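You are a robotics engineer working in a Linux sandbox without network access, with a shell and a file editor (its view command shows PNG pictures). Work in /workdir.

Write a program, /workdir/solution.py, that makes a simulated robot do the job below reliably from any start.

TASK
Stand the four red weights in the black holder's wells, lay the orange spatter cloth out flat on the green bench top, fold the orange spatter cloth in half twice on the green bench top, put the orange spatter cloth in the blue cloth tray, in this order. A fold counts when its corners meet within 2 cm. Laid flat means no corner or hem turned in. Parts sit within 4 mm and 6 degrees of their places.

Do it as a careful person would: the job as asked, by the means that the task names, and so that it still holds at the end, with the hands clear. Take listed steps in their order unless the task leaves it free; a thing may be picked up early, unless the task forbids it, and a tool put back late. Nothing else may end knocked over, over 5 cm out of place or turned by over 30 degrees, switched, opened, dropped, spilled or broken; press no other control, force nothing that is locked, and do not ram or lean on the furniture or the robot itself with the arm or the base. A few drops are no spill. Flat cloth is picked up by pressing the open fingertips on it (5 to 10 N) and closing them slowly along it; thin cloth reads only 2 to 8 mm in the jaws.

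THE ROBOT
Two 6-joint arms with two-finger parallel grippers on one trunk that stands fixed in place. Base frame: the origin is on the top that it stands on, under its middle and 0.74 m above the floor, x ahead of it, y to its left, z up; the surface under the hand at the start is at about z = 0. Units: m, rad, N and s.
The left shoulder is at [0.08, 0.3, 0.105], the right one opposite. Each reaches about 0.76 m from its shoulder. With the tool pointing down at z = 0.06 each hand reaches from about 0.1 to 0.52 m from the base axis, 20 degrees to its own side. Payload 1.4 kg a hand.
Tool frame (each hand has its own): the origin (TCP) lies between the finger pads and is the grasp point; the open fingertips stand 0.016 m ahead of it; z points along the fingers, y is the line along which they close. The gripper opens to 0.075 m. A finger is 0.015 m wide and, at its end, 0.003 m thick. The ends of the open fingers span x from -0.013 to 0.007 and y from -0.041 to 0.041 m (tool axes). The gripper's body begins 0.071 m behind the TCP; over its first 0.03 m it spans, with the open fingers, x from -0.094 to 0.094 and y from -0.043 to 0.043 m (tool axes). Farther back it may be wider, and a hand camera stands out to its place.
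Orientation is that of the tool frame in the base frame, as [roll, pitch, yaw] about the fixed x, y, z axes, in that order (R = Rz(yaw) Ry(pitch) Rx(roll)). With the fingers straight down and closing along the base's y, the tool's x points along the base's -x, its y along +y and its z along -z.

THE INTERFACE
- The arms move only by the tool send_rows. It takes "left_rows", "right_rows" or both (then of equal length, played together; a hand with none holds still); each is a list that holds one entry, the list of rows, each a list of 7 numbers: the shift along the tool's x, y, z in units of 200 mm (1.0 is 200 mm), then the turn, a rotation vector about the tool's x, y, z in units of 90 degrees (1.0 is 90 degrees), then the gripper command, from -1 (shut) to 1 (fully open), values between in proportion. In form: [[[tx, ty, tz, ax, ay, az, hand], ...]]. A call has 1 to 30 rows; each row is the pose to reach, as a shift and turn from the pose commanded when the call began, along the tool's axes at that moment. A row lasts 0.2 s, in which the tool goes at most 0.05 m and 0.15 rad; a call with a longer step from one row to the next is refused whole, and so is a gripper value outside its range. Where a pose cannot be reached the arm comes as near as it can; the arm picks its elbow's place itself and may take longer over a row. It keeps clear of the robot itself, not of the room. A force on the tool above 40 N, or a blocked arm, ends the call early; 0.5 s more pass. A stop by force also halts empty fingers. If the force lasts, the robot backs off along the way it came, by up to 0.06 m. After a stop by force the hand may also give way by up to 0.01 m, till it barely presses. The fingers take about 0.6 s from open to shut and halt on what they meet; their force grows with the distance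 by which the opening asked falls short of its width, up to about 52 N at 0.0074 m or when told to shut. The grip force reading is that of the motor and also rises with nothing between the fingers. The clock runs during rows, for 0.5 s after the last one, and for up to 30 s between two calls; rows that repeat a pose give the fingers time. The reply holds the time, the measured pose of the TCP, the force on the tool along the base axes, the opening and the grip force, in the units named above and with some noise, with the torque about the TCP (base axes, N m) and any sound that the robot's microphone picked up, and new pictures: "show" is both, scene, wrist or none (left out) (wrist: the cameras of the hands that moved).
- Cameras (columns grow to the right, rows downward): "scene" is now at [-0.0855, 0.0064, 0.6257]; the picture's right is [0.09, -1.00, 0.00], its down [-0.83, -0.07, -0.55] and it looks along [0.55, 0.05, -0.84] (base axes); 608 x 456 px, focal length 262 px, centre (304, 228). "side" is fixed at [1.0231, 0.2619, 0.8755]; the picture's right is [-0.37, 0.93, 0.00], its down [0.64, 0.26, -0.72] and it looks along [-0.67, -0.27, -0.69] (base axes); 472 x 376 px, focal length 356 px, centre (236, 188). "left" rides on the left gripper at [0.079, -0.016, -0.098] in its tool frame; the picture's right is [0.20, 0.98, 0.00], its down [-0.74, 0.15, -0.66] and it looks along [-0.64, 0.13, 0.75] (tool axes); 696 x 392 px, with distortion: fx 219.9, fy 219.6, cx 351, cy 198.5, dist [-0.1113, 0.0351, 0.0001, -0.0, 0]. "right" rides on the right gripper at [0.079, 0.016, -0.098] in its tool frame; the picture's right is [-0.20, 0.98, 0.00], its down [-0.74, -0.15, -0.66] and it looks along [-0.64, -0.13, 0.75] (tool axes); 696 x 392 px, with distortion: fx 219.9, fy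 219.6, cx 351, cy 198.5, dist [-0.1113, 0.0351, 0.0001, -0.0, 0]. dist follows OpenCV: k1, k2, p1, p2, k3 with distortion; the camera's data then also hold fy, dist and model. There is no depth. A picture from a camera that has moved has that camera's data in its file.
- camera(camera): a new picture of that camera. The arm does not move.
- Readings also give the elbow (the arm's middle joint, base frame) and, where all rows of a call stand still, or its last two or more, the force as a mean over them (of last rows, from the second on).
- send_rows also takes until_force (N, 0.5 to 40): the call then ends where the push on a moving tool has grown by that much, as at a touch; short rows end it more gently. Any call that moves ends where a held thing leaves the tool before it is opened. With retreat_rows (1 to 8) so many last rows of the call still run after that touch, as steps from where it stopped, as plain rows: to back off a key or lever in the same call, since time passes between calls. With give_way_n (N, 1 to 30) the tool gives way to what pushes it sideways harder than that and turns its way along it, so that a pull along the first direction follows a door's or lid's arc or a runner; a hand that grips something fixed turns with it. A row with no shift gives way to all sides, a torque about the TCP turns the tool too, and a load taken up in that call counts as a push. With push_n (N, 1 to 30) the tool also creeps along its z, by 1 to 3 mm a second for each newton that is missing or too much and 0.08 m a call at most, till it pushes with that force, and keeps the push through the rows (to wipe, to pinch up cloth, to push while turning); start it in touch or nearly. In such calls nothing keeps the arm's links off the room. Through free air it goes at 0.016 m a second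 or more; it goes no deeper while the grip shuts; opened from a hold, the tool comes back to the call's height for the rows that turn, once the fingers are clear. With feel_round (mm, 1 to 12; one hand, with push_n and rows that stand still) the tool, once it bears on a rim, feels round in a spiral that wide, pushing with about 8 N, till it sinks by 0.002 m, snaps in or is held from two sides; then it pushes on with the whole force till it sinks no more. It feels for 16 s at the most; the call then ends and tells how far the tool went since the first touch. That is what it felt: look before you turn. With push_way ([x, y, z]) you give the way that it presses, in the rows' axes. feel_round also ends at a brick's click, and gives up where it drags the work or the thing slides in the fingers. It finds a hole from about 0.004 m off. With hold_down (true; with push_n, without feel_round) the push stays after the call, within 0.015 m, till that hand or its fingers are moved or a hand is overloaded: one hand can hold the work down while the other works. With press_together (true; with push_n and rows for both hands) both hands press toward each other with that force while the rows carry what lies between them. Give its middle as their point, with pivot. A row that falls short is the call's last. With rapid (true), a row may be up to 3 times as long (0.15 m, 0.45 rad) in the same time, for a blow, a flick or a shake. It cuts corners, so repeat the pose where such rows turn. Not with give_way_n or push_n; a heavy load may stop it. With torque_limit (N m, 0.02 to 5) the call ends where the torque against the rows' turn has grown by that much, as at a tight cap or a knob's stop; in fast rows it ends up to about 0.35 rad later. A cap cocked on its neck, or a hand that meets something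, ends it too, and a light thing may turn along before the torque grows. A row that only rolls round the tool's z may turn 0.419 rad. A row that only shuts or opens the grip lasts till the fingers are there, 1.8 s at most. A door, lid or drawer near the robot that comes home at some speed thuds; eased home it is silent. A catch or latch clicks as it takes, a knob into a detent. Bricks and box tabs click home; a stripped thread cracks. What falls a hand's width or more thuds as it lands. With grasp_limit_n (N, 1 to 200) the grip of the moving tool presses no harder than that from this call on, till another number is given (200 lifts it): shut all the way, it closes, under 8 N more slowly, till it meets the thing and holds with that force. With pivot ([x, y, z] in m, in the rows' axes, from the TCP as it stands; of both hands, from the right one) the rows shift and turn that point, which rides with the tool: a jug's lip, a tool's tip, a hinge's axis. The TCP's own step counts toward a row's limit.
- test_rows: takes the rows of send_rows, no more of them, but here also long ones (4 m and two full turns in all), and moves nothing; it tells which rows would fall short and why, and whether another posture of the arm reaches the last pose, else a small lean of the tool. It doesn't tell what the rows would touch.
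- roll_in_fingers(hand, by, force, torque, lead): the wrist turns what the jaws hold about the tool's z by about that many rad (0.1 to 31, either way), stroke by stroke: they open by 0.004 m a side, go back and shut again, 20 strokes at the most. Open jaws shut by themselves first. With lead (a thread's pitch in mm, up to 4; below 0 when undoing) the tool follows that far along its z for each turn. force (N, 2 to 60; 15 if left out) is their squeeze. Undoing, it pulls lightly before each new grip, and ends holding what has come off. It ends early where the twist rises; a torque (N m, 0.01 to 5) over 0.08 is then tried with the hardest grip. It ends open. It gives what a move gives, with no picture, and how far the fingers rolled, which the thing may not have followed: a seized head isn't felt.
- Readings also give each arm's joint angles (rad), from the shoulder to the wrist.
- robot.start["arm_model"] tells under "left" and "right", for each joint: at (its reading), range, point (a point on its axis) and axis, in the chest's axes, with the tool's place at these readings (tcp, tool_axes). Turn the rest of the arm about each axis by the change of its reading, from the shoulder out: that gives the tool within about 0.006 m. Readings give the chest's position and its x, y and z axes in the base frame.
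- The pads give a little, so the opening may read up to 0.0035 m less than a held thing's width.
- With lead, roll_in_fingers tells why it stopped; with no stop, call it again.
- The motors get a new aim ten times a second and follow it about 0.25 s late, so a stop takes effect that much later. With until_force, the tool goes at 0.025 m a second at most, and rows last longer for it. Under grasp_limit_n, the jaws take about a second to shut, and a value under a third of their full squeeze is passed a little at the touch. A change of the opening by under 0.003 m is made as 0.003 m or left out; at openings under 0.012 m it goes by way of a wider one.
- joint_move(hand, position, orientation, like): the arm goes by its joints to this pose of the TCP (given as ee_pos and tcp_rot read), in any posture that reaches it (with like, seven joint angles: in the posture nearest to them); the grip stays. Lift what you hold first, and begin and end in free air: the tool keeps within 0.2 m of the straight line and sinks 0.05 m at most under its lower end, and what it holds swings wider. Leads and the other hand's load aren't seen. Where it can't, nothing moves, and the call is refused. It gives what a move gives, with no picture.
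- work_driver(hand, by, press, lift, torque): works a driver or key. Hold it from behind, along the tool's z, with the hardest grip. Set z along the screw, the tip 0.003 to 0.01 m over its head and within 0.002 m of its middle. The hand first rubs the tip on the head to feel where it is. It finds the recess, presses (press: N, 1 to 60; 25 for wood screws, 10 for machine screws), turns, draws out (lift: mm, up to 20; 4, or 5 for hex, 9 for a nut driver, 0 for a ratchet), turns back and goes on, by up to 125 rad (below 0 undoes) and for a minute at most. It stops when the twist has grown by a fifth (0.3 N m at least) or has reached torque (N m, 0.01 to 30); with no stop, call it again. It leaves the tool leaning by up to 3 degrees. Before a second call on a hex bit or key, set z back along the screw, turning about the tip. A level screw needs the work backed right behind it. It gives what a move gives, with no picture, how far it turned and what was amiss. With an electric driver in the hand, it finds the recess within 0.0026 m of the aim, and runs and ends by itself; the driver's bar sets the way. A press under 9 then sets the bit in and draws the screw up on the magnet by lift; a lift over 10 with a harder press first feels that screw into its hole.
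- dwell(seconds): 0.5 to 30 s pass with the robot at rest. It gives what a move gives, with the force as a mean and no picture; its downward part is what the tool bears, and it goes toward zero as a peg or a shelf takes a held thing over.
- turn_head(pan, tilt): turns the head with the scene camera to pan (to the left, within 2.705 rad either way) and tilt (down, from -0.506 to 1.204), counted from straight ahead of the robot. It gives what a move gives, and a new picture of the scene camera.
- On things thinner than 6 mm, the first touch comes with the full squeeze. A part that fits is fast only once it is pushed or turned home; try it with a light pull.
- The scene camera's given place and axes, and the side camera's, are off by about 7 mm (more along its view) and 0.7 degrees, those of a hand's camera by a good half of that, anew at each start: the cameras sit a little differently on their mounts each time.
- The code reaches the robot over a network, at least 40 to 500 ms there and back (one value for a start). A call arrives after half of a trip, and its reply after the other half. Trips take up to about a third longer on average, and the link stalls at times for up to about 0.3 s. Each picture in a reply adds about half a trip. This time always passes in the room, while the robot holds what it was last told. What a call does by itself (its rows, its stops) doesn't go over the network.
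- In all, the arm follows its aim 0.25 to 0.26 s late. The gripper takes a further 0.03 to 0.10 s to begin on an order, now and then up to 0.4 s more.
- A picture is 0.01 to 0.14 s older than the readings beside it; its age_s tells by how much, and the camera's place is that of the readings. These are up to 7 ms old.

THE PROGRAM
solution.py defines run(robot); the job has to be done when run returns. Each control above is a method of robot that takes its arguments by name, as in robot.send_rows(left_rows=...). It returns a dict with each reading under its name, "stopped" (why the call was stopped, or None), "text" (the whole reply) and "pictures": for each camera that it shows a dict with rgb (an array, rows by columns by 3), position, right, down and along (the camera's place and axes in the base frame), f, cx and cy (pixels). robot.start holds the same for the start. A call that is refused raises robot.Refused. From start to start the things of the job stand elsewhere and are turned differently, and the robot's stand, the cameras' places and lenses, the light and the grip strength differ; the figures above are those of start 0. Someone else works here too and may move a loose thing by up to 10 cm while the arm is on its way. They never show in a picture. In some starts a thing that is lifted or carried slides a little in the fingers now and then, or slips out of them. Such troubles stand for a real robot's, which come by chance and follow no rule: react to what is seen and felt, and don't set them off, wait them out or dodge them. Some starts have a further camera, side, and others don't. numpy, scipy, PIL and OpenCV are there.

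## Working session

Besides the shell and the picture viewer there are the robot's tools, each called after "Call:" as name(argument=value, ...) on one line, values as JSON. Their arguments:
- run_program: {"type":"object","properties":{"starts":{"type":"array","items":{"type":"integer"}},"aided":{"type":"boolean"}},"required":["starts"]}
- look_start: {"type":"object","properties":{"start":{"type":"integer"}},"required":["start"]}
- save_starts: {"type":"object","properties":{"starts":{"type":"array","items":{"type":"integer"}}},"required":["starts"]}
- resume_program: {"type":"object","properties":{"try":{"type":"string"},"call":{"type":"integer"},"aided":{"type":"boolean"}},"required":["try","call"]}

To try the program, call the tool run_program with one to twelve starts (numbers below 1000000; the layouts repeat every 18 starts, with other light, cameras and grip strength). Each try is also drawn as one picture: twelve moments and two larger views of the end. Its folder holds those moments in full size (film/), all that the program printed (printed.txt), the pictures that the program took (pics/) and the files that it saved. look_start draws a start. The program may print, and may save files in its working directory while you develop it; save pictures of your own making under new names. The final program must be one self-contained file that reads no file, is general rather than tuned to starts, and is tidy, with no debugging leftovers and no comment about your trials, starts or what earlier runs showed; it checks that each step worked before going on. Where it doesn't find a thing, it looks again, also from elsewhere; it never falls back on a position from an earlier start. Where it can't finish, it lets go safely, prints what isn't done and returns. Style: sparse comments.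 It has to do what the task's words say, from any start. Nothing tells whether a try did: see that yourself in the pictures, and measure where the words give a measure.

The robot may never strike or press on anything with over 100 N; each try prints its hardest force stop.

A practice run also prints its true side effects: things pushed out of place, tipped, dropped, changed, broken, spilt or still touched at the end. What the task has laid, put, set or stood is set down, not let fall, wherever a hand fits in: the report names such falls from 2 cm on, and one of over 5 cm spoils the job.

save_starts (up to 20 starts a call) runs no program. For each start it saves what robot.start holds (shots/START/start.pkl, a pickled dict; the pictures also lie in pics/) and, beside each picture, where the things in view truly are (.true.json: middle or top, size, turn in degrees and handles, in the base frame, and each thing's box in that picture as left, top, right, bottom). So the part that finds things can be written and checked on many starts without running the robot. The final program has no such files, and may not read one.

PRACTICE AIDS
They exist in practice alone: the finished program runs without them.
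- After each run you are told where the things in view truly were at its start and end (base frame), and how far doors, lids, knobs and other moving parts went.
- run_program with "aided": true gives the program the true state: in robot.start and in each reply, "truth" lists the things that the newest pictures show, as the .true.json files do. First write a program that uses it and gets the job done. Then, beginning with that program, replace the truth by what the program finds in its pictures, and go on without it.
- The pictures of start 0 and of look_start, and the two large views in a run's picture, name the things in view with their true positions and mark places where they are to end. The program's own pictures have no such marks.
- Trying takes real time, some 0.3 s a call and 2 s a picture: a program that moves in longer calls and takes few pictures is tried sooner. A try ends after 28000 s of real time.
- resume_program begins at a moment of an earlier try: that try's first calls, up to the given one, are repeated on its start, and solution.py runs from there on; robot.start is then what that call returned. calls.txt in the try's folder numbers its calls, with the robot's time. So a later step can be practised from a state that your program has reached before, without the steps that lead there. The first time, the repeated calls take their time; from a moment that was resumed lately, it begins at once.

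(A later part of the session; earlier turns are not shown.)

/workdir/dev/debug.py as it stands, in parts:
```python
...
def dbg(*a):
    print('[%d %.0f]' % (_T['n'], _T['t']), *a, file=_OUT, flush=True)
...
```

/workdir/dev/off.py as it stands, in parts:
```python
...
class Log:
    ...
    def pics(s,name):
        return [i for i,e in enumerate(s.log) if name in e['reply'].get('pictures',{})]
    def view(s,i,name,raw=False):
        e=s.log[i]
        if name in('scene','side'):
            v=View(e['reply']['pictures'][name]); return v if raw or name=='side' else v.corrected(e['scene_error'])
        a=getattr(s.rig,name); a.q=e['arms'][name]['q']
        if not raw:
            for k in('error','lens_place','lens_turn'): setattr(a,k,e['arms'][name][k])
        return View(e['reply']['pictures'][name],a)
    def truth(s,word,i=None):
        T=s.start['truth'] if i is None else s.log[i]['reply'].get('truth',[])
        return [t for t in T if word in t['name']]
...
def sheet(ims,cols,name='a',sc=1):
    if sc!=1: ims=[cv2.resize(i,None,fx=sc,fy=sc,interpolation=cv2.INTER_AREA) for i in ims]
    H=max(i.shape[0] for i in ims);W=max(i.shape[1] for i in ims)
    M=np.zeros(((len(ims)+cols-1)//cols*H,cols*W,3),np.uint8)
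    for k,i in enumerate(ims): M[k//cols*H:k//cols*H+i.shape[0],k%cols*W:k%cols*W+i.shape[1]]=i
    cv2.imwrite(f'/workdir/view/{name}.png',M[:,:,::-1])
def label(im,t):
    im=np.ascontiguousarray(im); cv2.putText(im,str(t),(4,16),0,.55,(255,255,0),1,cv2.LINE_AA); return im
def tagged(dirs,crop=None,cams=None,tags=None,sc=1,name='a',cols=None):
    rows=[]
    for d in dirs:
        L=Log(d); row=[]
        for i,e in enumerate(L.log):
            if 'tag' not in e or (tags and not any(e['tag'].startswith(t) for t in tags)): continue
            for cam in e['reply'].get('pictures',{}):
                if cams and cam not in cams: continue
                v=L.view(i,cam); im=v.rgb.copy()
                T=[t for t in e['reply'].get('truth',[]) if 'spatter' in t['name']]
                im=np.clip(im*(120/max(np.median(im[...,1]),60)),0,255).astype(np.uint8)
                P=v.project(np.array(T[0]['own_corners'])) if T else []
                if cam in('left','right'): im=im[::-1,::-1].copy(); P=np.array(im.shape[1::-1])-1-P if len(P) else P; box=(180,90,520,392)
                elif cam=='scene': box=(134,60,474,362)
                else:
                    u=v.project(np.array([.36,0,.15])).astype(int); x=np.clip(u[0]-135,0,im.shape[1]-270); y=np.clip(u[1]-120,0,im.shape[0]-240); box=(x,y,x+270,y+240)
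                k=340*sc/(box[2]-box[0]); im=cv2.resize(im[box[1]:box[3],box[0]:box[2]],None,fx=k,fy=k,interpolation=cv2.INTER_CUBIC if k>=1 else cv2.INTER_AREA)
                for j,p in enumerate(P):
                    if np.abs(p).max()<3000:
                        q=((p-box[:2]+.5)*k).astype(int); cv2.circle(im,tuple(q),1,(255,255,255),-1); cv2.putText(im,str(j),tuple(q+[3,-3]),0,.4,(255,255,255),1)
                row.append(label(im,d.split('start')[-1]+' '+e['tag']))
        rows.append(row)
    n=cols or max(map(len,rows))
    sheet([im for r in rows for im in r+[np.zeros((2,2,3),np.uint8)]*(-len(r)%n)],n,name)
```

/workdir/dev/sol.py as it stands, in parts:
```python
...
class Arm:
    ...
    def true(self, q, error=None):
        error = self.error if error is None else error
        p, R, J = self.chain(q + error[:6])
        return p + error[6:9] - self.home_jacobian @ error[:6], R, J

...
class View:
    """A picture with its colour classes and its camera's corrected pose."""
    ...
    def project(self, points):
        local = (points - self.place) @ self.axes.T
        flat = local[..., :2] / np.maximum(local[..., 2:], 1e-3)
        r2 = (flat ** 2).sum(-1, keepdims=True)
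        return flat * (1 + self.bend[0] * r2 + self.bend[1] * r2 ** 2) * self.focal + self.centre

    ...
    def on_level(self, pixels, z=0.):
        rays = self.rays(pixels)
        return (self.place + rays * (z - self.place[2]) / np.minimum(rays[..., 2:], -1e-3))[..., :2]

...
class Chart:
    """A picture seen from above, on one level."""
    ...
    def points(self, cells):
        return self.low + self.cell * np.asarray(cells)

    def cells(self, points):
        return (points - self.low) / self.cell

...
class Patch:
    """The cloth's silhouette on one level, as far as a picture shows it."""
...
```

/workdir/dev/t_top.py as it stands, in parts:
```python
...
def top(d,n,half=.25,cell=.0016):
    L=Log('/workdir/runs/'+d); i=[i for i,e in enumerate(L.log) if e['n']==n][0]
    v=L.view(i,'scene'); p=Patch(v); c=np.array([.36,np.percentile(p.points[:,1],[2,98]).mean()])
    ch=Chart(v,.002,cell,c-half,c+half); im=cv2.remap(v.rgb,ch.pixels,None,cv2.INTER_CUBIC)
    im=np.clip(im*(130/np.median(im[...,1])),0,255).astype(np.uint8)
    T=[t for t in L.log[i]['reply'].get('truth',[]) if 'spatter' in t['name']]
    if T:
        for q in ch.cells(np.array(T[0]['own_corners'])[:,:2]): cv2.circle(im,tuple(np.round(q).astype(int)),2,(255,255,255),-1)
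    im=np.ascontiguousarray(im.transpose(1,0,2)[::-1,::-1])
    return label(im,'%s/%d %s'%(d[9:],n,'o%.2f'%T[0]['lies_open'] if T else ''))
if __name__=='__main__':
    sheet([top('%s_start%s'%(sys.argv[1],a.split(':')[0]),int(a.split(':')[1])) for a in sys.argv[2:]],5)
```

View /workdir/view/a.png

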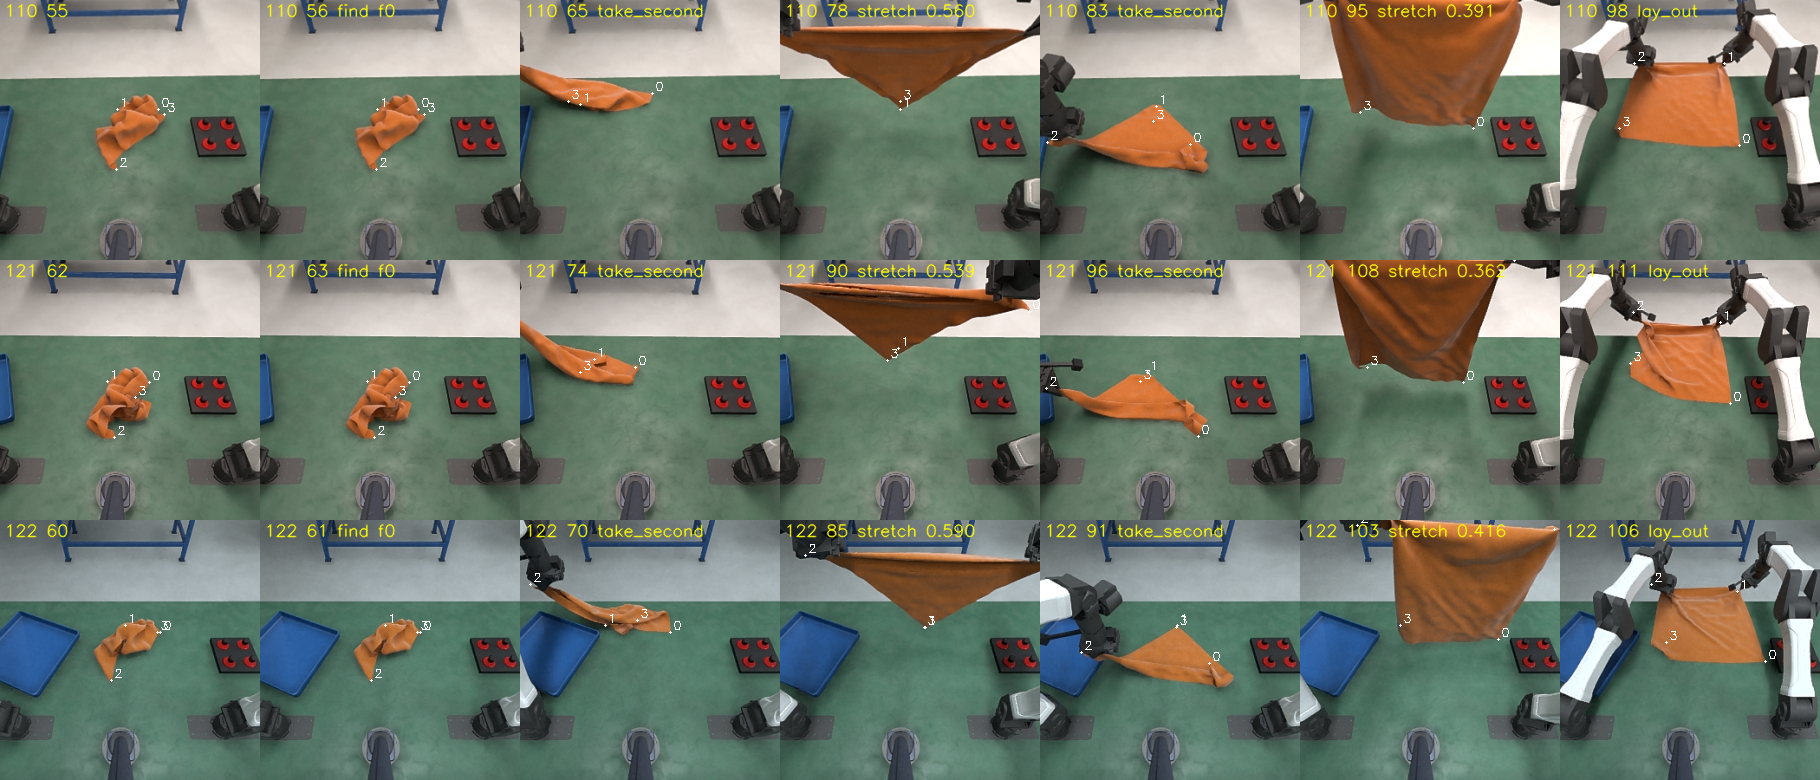

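```bash
cd /workdir/dev; python3 t_knot.py 037_start110:3:0:140 037_start121:3:0:150 037_start120:3:110:205 037_start118:3:110:240 037_start124:1:160:240; python3 -c "
import cv2; print(cv2.imread('/workdir/view/a.png').shape)"
```

```text
(3200, 1800, 3)
```

View /workdir/view/a.png

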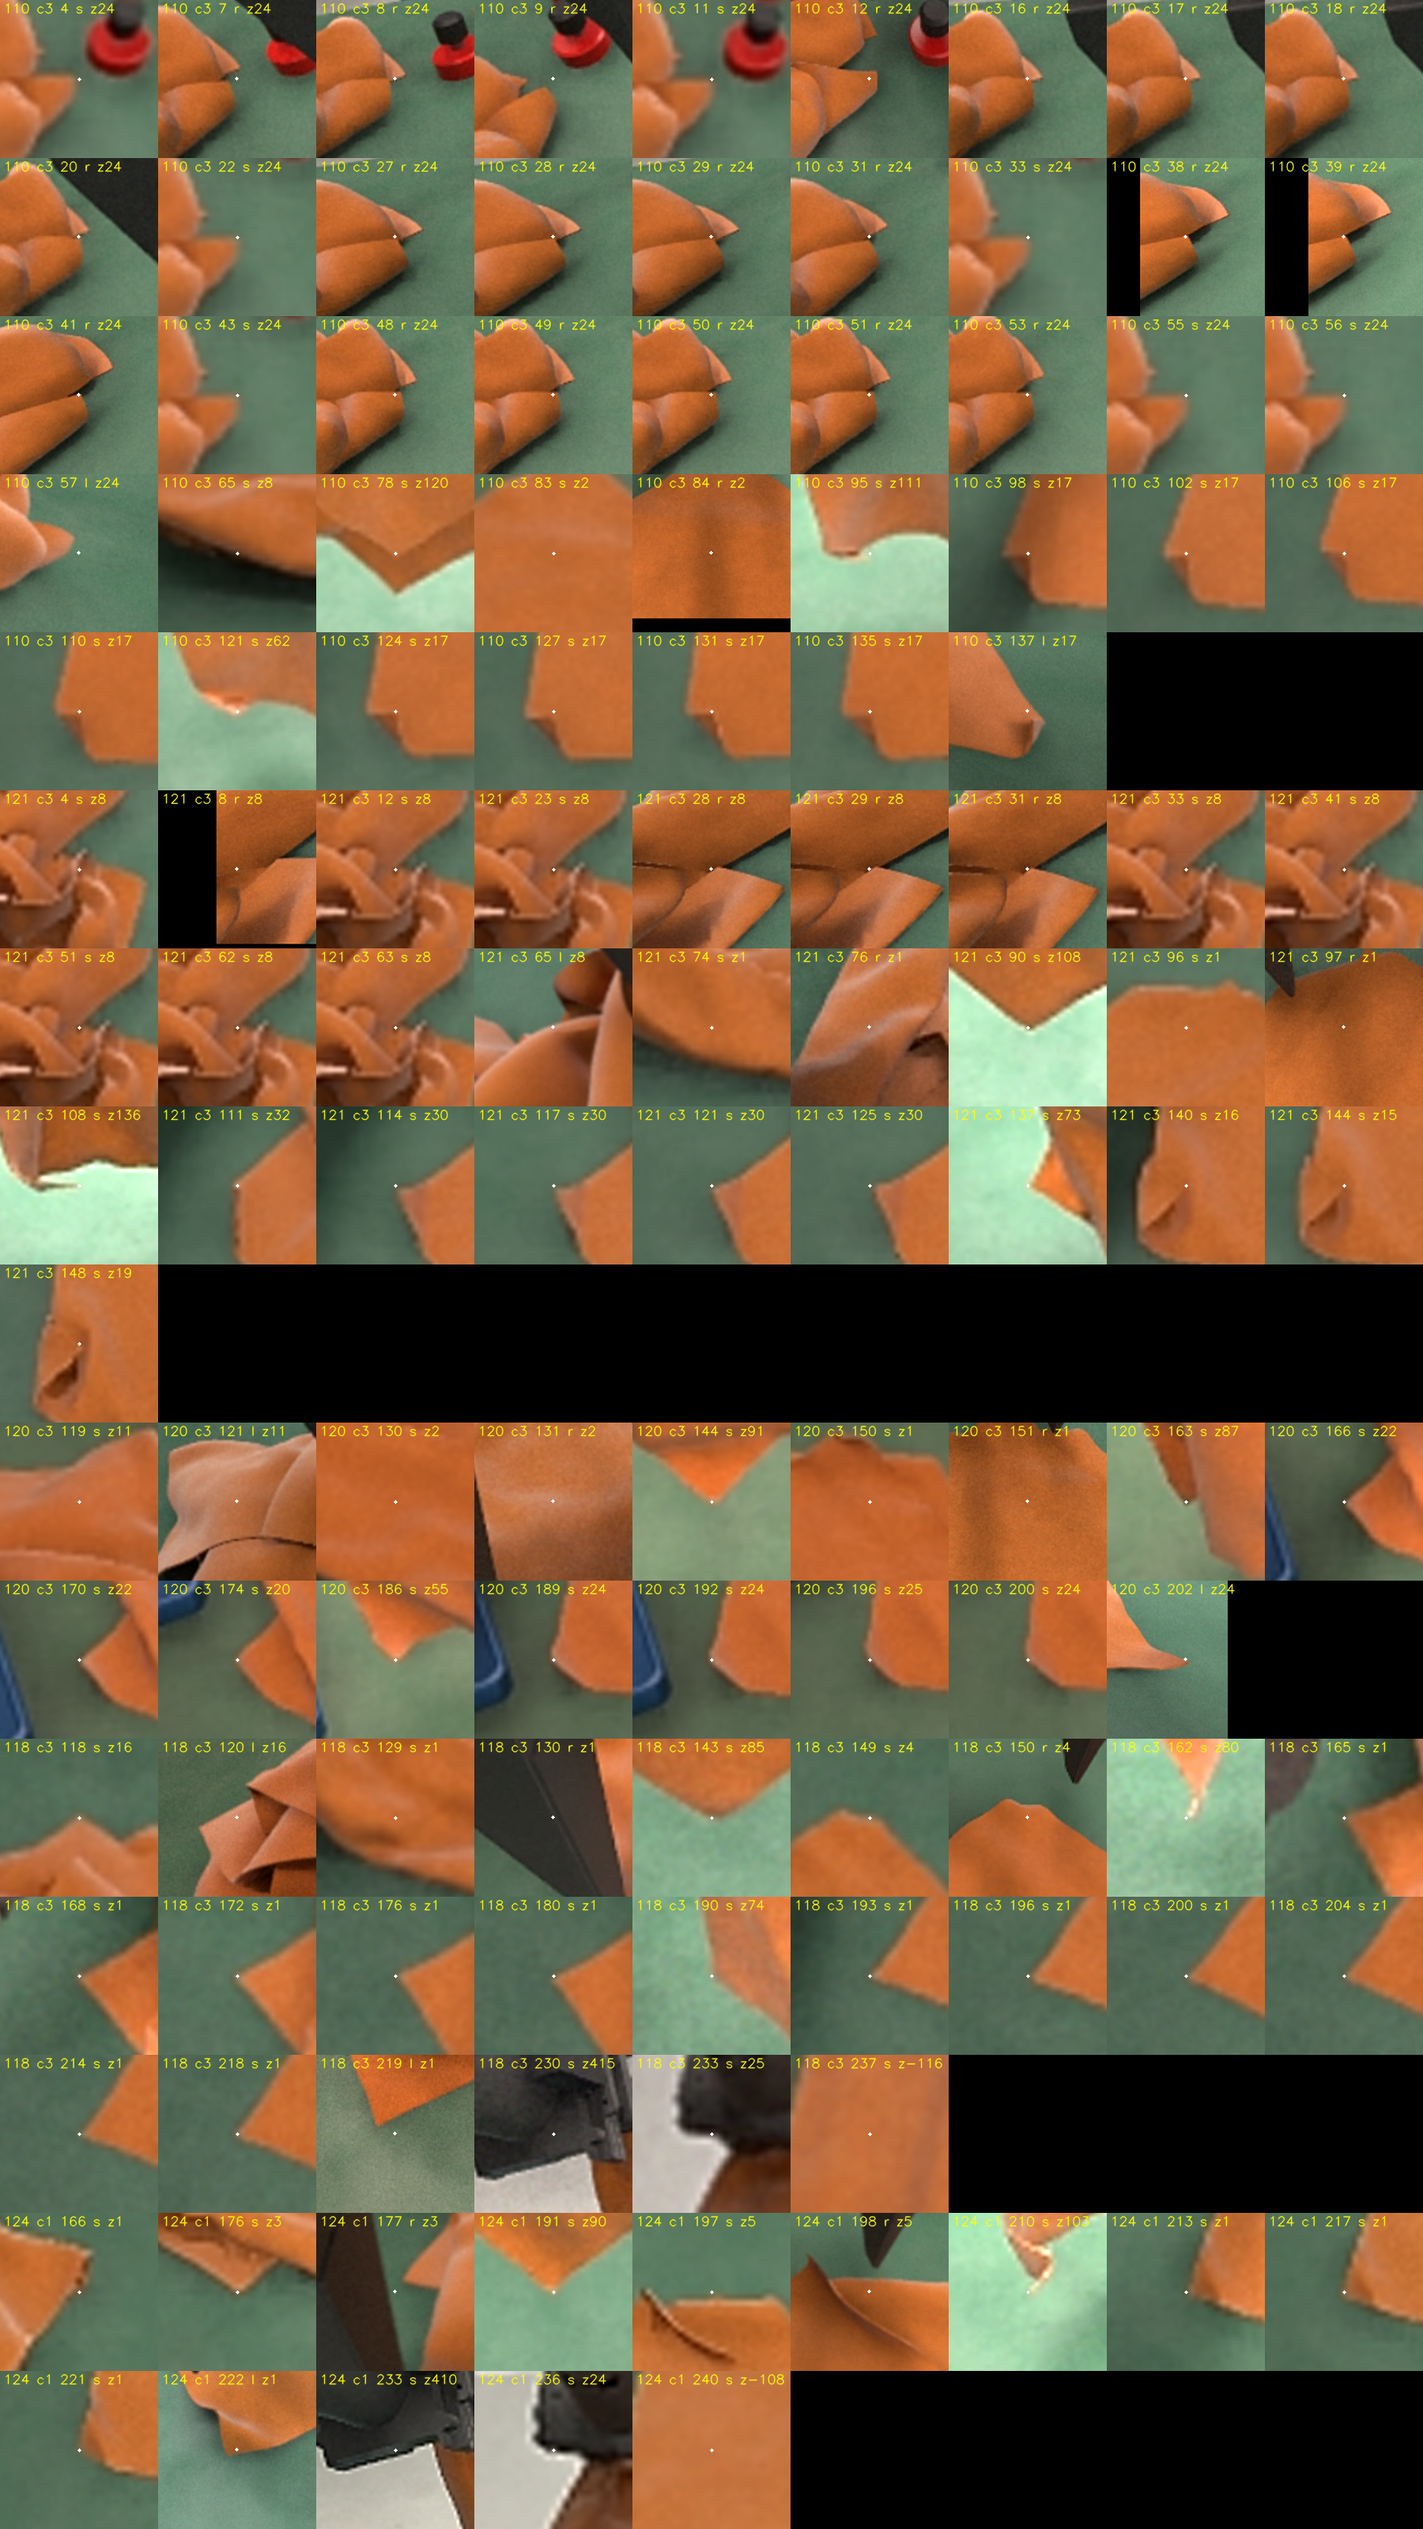

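```bash
cd /workdir/dev; cat > t_seq.py <<'E'
"""scene pictures in order: t_seq.py DIR:lo:hi[:tagprefix] ..."""
from off import *
def seq(d,lo,hi,pre='',box=(124,50,484,380),k=.72,cams=('scene',)):
    L=Log('/workdir/runs/'+d); row=[]
    for i,e in enumerate(L.log):
        if not lo<=e['n']<=hi or pre and not any(p in e.get('tag','') for p in pre.split(',')): continue
        for cam in cams:
            if cam not in e['reply'].get('pictures',{}): continue
            v=L.view(i,cam); T=[t for t in e['reply'].get('truth',[]) if 'spatter' in t['name']]
            im=v.rgb.copy(); im=np.clip(im*(120/max(np.median(im[...,1]),60)),0,255).astype(np.uint8)
            P=v.project(np.array(T[0]['own_corners'])) if T else np.zeros((0,2)); b=box
            if cam in('left','right'): im=im[::-1,::-1].copy(); P=np.array(im.shape[1::-1])-1-P; b=(170,60,530,390)
            im=cv2.resize(im[b[1]:b[3],b[0]:b[2]],None,fx=k,fy=k,interpolation=cv2.INTER_AREA)
            for j,p in enumerate(P):
                if np.abs(p).max()<3000:
                    q=((p-b[:2]+.5)*k).astype(int); cv2.circle(im,tuple(q),1,(255,255,255),-1); cv2.putText(im,str(j),tuple(q+[3,-3]),0,.4,(255,255,255),1)
            row.append(label(im,'%s %s'%(d.split('start')[1],e.get('tag',e['n']))))
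    return row
if __name__=='__main__':
    ims=[]
    for a in sys.argv[1:]:
        a=a.split(':'); ims+=seq(a[0],int(a[1]),int(a[2]),*a[3:4],cams=a[4].split(',') if len(a)>4 else ('scene',))
    print(len(ims)); sheet(ims[:28],7)
E
python3 t_seq.py 037_start113:56:87 037_start114:58:70 037_start114:79:92 037_start114:143:280; grep -E "> take |Stopped" ../runs/037_start114/dbg.txt | head -8; grep CAL ../runs/037_start11[34]/dbg.txt
```

```text
26
[58 166] > take [.] 
[67 192] > take [.] 
[67 192] !! Stopped out of reach
[69 195] > take [.] 
[69 195] !! Stopped out of reach
[71 198] > take [.] 
[71 198] !! Stopped out of reach
[72 200] !! Stopped no second corner could be taken
../runs/037_start113/dbg.txt:[11 31] CAL holder [ 0.3095 -0.4111  0.0039] tray [ 0.339   0.3566 -0.349 ] edge 0.592 [('left', [-1.5, -1.7, -0.0, 2.4, -2.0, 0.5]), ('right', [-0.4, -1.5, 0.5, 4.3, 1.4, -2.5])]
../runs/037_start114/dbg.txt:[9 24] CAL holder [ 0.3094 -0.1105 -0.0012] tray [0.2738 0.556  0.2551] edge 0.59 [('left', [-1.2, -1.4, 1.4, 1.0, -0.6, -2.0]), ('right', [-1.0, -1.3, -0.3, 1.9, 0.7, -1.3])]
```

View /workdir/view/a.png

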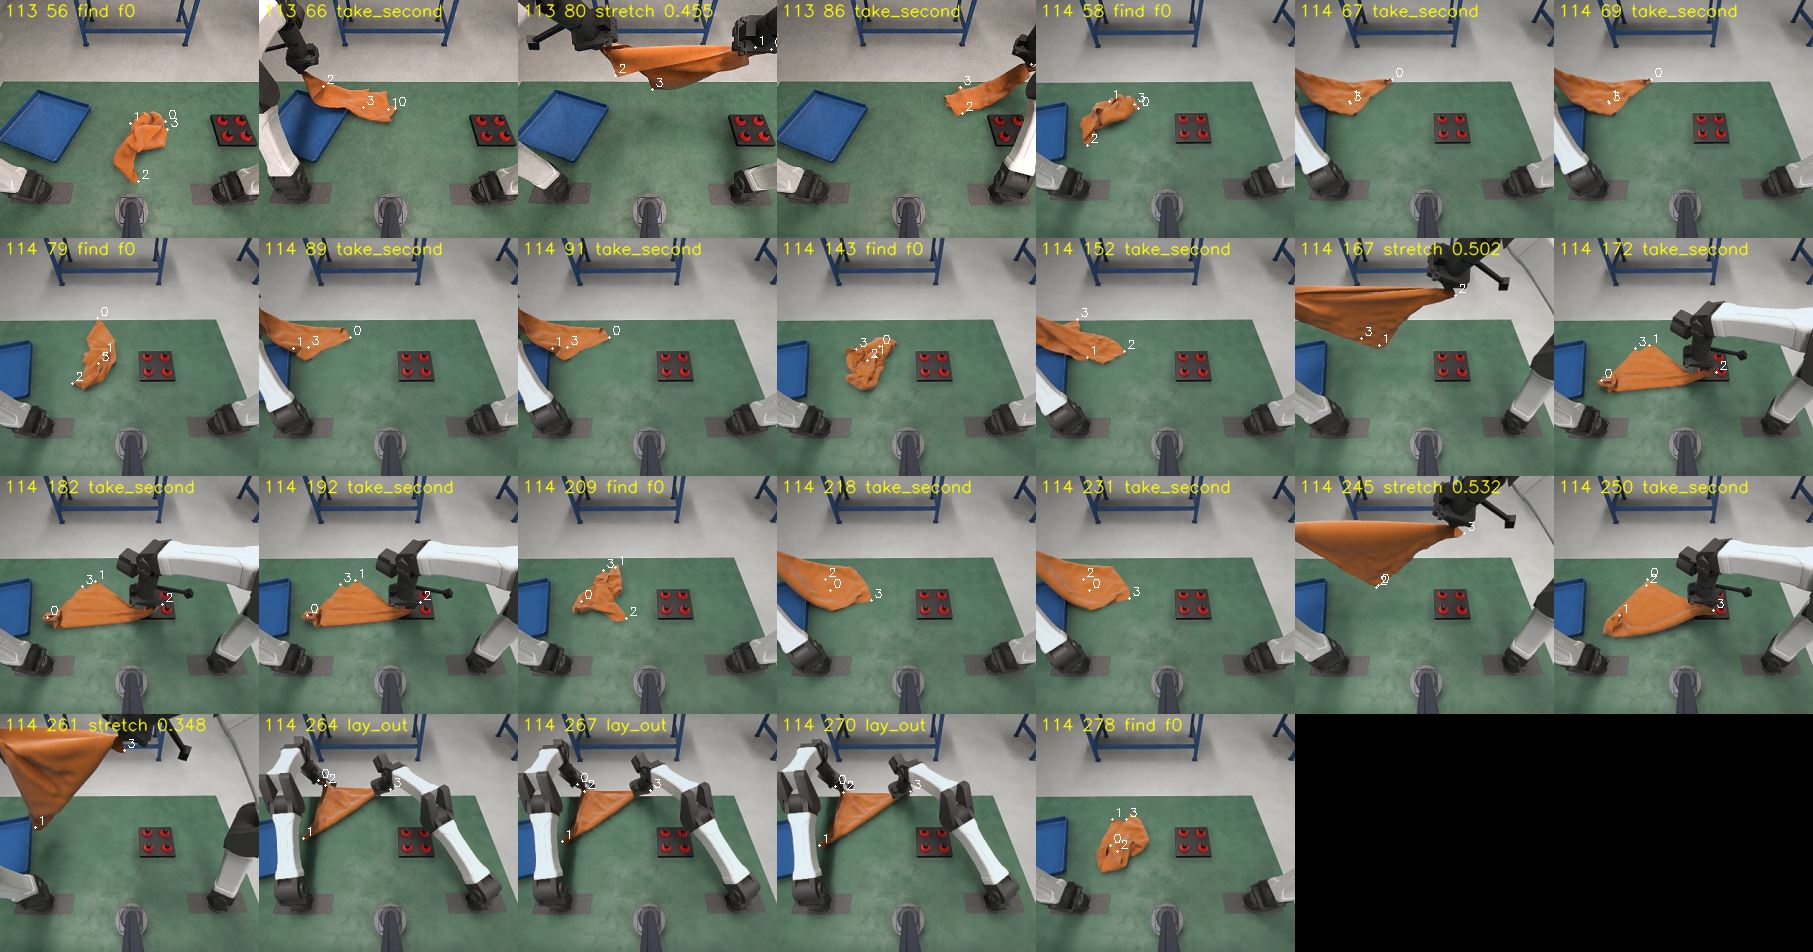

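```bash
cd /workdir/dev; grep -h -A0 "PINCH" ../runs/037_start1{10,11,13,18,20,21,22,23,24}/dbg.txt | awk '{print}' | grep -E "right \[ ?0\.(4[5-9]|5)" | cut -c1-130 | head -24; cat > t_heap2.py <<'E'
from off import *
def heaps():
    for s in range(18):
        S=pickle.load(open('/workdir/shots/%d/start.pkl'%s,'rb')); import json
        T=json.load(open(glob.glob('/workdir/shots/%d/pics/*scene.true.json'%s)[0]))
        T=T if isinstance(T,list) else T.get('things',T)
        yield s,View(S['pictures']['scene']),[t for t in T if 'spatter' in t['name']][0]
def runs(pat):
    for d in sorted(glob.glob('/workdir/runs/'+pat)):
        L=Log(d); I=[i for i,e in enumerate(L.log) if 'find' in e.get('tag','')] or [L.pics('scene')[1]]
        yield d.split('start')[1],L.view(I[0],'scene'),L.truth('spatter',I[0])[0]
def show(name,v,T,marks=()):
    p=Patch(v); c=(p.points.min(0)+p.points.max(0))/2
    ch=Chart(v,.002,.00125,c-.18,c+.18); im=cv2.remap(v.rgb,ch.pixels,None,cv2.INTER_CUBIC)
    im=np.clip(im*(130/np.median(im[...,1])),0,255).astype(np.uint8)
    for q in ch.cells(np.array(T['own_corners'])[:,:2]): cv2.circle(im,tuple(np.round(q).astype(int)),2,(255,255,255),-1)
    for m in marks: cv2.circle(im,tuple(np.round(ch.cells(m)).astype(int)),3,(0,0,255),-1)
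    return label(np.ascontiguousarray(im.transpose(1,0,2)[::-1,::-1]),'%s %s'%(name,np.round(T['own_corners'][2][:2],2)))
if __name__=='__main__':
    sheet([show(*a) for a in list(runs('037*'))+list(runs('032_start[0-9]'))[:6]],6)
E
python3 t_heap2.py
```

```text
[66 185]    PINCH right [ 0.4934 -0.0224] facing -1 head -1.13 z [-0.1252  0.2677 -0.9553] [0.027 0.238 0.474 0.281]
[111 304]    PINCH right [ 0.5465 -0.2022] facing -1 head -0.86 z [ 0.1297 -0.1505 -0.9801] [0.398 0.014 0.397 0.526]
[139 390]    PINCH right [ 0.5768 -0.1834] facing -1 head -0.76 z [ 0.2817 -0.2688 -0.9211] [0.403 0.009 0.406 0.536]
[164 465]    PINCH right [ 0.5865 -0.1817] facing -1 head -0.65 z [ 0.3092 -0.2367 -0.9211] [0.404 0.007 0.412 0.543]
[136 361]    PINCH right [0.4581 0.0016] facing -1 head 0.09 z [ 0.1979  0.0172 -0.9801] [0.065 0.28  0.018 0.346]
[62 164]    PINCH right [ 0.4537 -0.0092] facing 1 head 1.39 z [ 0.0349  0.1956 -0.9801] [0.034 0.247 0.446 0.172]
[181 481]    PINCH right [ 0.5516 -0.1705] facing -1 head -0.77 z [ 0.2123 -0.2056 -0.9553] [0.401 0.017 0.398 0.47 ]
[205 550]    PINCH right [ 0.5726 -0.1739] facing -1 head -0.61 z [ 0.3185 -0.224  -0.9211] [0.402 0.015 0.397 0.526]
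[64 182]    PINCH right [ 0.477  -0.0084] facing 1 head 1.08 z [ 0.0937  0.1752 -0.9801] [0.044 0.126 0.443 0.19 ]
[175 496]    PINCH right [ 0.555  -0.2173] facing -1 head -0.70 z [ 0.1518 -0.1282 -0.9801] [0.407 0.003 0.394 0.525]
[203 586]    PINCH right [ 0.5572 -0.197 ] facing -1 head -0.67 z [ 0.1553 -0.1239 -0.9801] [0.395 0.025 0.394 0.538]
[127 330]    PINCH right [ 0.5265 -0.2161] facing -1 head -0.90 z [ 0.  0. -1.] [0.405 0.014 0.394 0.455]
[153 404]    PINCH right [ 0.5575 -0.1767] facing -1 head -0.69 z [ 0.1532 -0.1264 -0.9801] [0.399 0.026 0.386 0.459]
[179 477]    PINCH right [ 0.5657 -0.1665] facing -1 head -0.70 z [ 0.2256 -0.1909 -0.9553] [0.393 0.029 0.387 0.46 ]
[71 198]    PINCH right [ 0.4521 -0.1047] facing 1 head 0.83 z [ 0.  0. -1.] [0.034 0.246 0.467 0.116]
[120 328]    PINCH right [ 0.572  -0.2782] facing -1 head -0.77 z [ 0.143  -0.1379 -0.9801] [0.404 0.015 0.401 0.461]
[217 618]    PINCH right [ 0.5744 -0.2878] facing -1 head -0.77 z [ 0.1428 -0.1381 -0.9801] [0.403 0.01  0.405 0.566]
```

View /workdir/view/a.png

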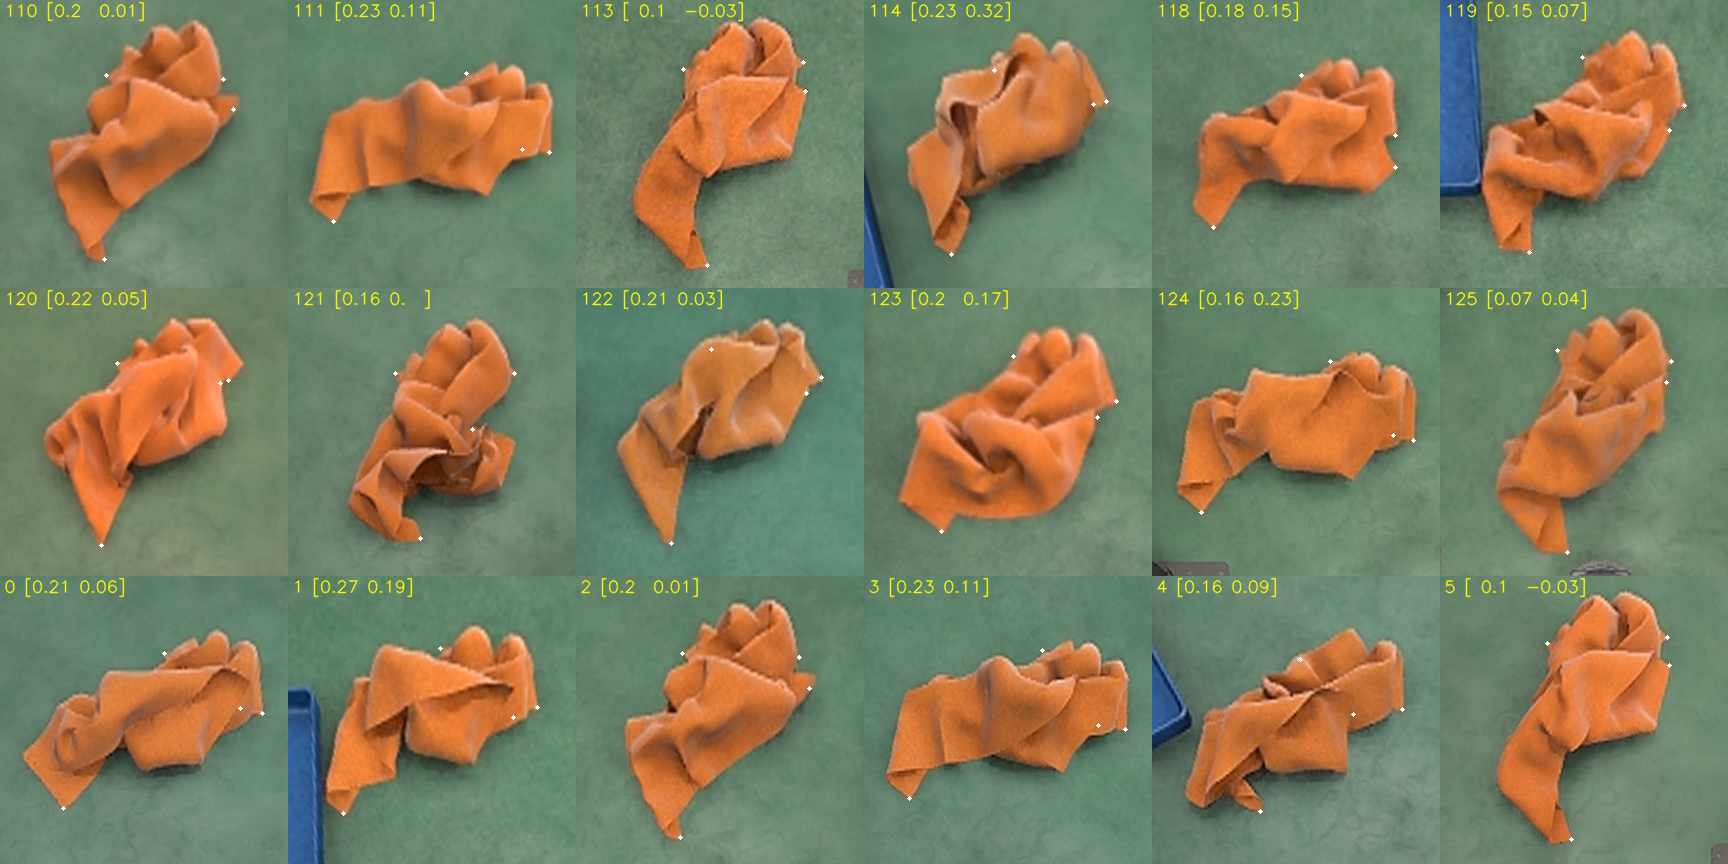

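```bash
cd /workdir/dev; cat > t_kite.py <<'E'
from off import *
import re
def states(pat,what):
    for d in sorted(glob.glob('/workdir/runs/'+pat)):
        ns=[];cur=None
        for l in open(d+'/dbg.txt'):
            if '> take_far_end' in l: cur='end'
            elif '> take_apex' in l: cur='apex'
            elif 'true take_second' in l and cur:
                if cur==what: ns.append(int(l.split()[0][1:]))
                cur=None
        if not ns: continue
        L=Log(d); ix={e['n']:i for i,e in enumerate(L.log)}
        for n in ns: yield d,L,ix[n]
def topv(v,T,c,half,cell,t):
    ch=Chart(v,.004,cell,c-half,c+half); im=cv2.remap(v.rgb,ch.pixels,None,cv2.INTER_CUBIC)
    im=np.clip(im*(205/np.percentile(im[...,0],93)),0,255).astype(np.uint8)
    im=np.ascontiguousarray(im.transpose(1,0,2)[::-1,::-1])
    for j,q in enumerate(ch.cells(v.on_level(v.project(np.array(T['own_corners'])),.004))):
        q=np.array(im.shape[1::-1])-1-np.round(q[::-1]).astype(int); cv2.circle(im,tuple(q),1,(255,255,255),-1); cv2.putText(im,str(j),tuple(q+[3,-3]),0,.35,(255,255,255),1)
    return label(im,t)
if __name__=='__main__':
    ims=[]
    for d,L,i in states(sys.argv[1],sys.argv[2]):
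        T=L.truth('spatter',i)[0]; C=np.array(T['own_corners'])
        cam=[c for c in L.log[i+1]['reply'].get('pictures',{}) if c!='scene'] or [c for c in L.log[i+2]['reply'].get('pictures',{}) if c!='scene']
        j=i+1 if L.log[i+1]['reply'].get('pictures') else i+2
        if not cam: continue
        v=L.view(j,cam[0]); c=v.hand[0][:2]+([0,.08*(1 if cam[0]=='right' else -1)] if sys.argv[2]=='end' else np.array([-.03,0]))
        half=np.array([.12,.16]) if sys.argv[2]=='end' else np.array([.1,.12])
        v2=L.view(i,'scene')
        ims.append(topv(v if len(sys.argv)>3 else v2,T,c,half,half[1]/128,'%s/%d'%(d.split('start')[1],L.log[i]['n'])))
    print(len(ims)); sheet(ims[:35],7)
E
python3 t_kite.py '03[27]_*' end h
```

```text
Traceback (most recent call last):
  File "/workdir/dev/t_kite.py", line 32, in <module>
    ims.append(topv(v if len(sys.argv)>3 else v2,T,c,half,half[1]/128,'%s/%d'%(d.split('start')[1],L.log[i]['n'])))
               ~~~~^^^^^^^^^^^^^^^^^^^^^^^^^^^^^^^^^^^^^^^^^^^^^^^^^^^^^^^^^^^^^^^^^^^^^^^^^^^^^^^^^^^^^^^^^^^^^^^
  File "/workdir/dev/t_kite.py", line 20, in topv
    q=np.array(im.shape[1::-1])-1-np.round(q[::-1]).astype(int); cv2.circle(im,tuple(q),1,(255,255,255),-1); cv2.putText(im,str(j),tuple(q+[3,-3]),0,.35,(255,255,255),1)
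                                                                 ~~~~~~~~~~^^^^^^^^^^^^^^^^^^^^^^^^^^^^^^^^
cv2.error: OpenCV(4.12.0) :-1: error: (-5:Bad argument) in function 'circle'
> Overload resolution failed:
>  - Can't parse 'center'. Sequence item with index 0 has a wrong type
>  - Can't parse 'center'. Sequence item with index 0 has a wrong type
```

View /workdir/view/a.png

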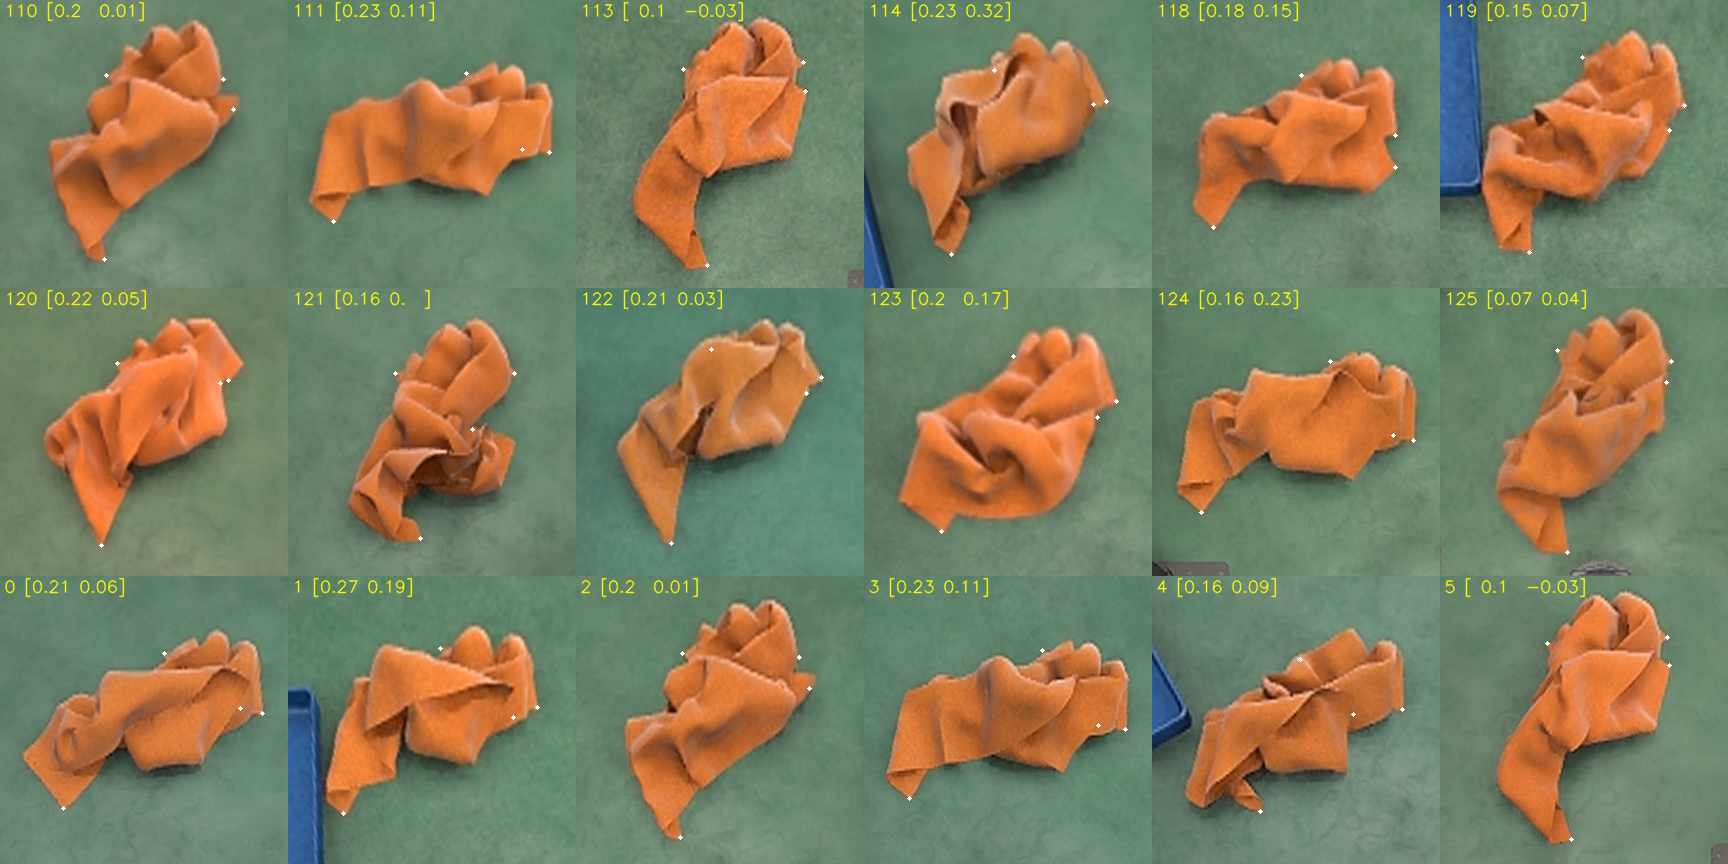

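```bash
cd /workdir/dev; sed -i 's/np.round(q\[::-1\]).astype(int); cv2/np.round(np.clip(q[::-1],-999,999)).astype(int); cv2/' t_kite.py; python3 t_kite.py '03[27]_*' end
```

```text
53
```

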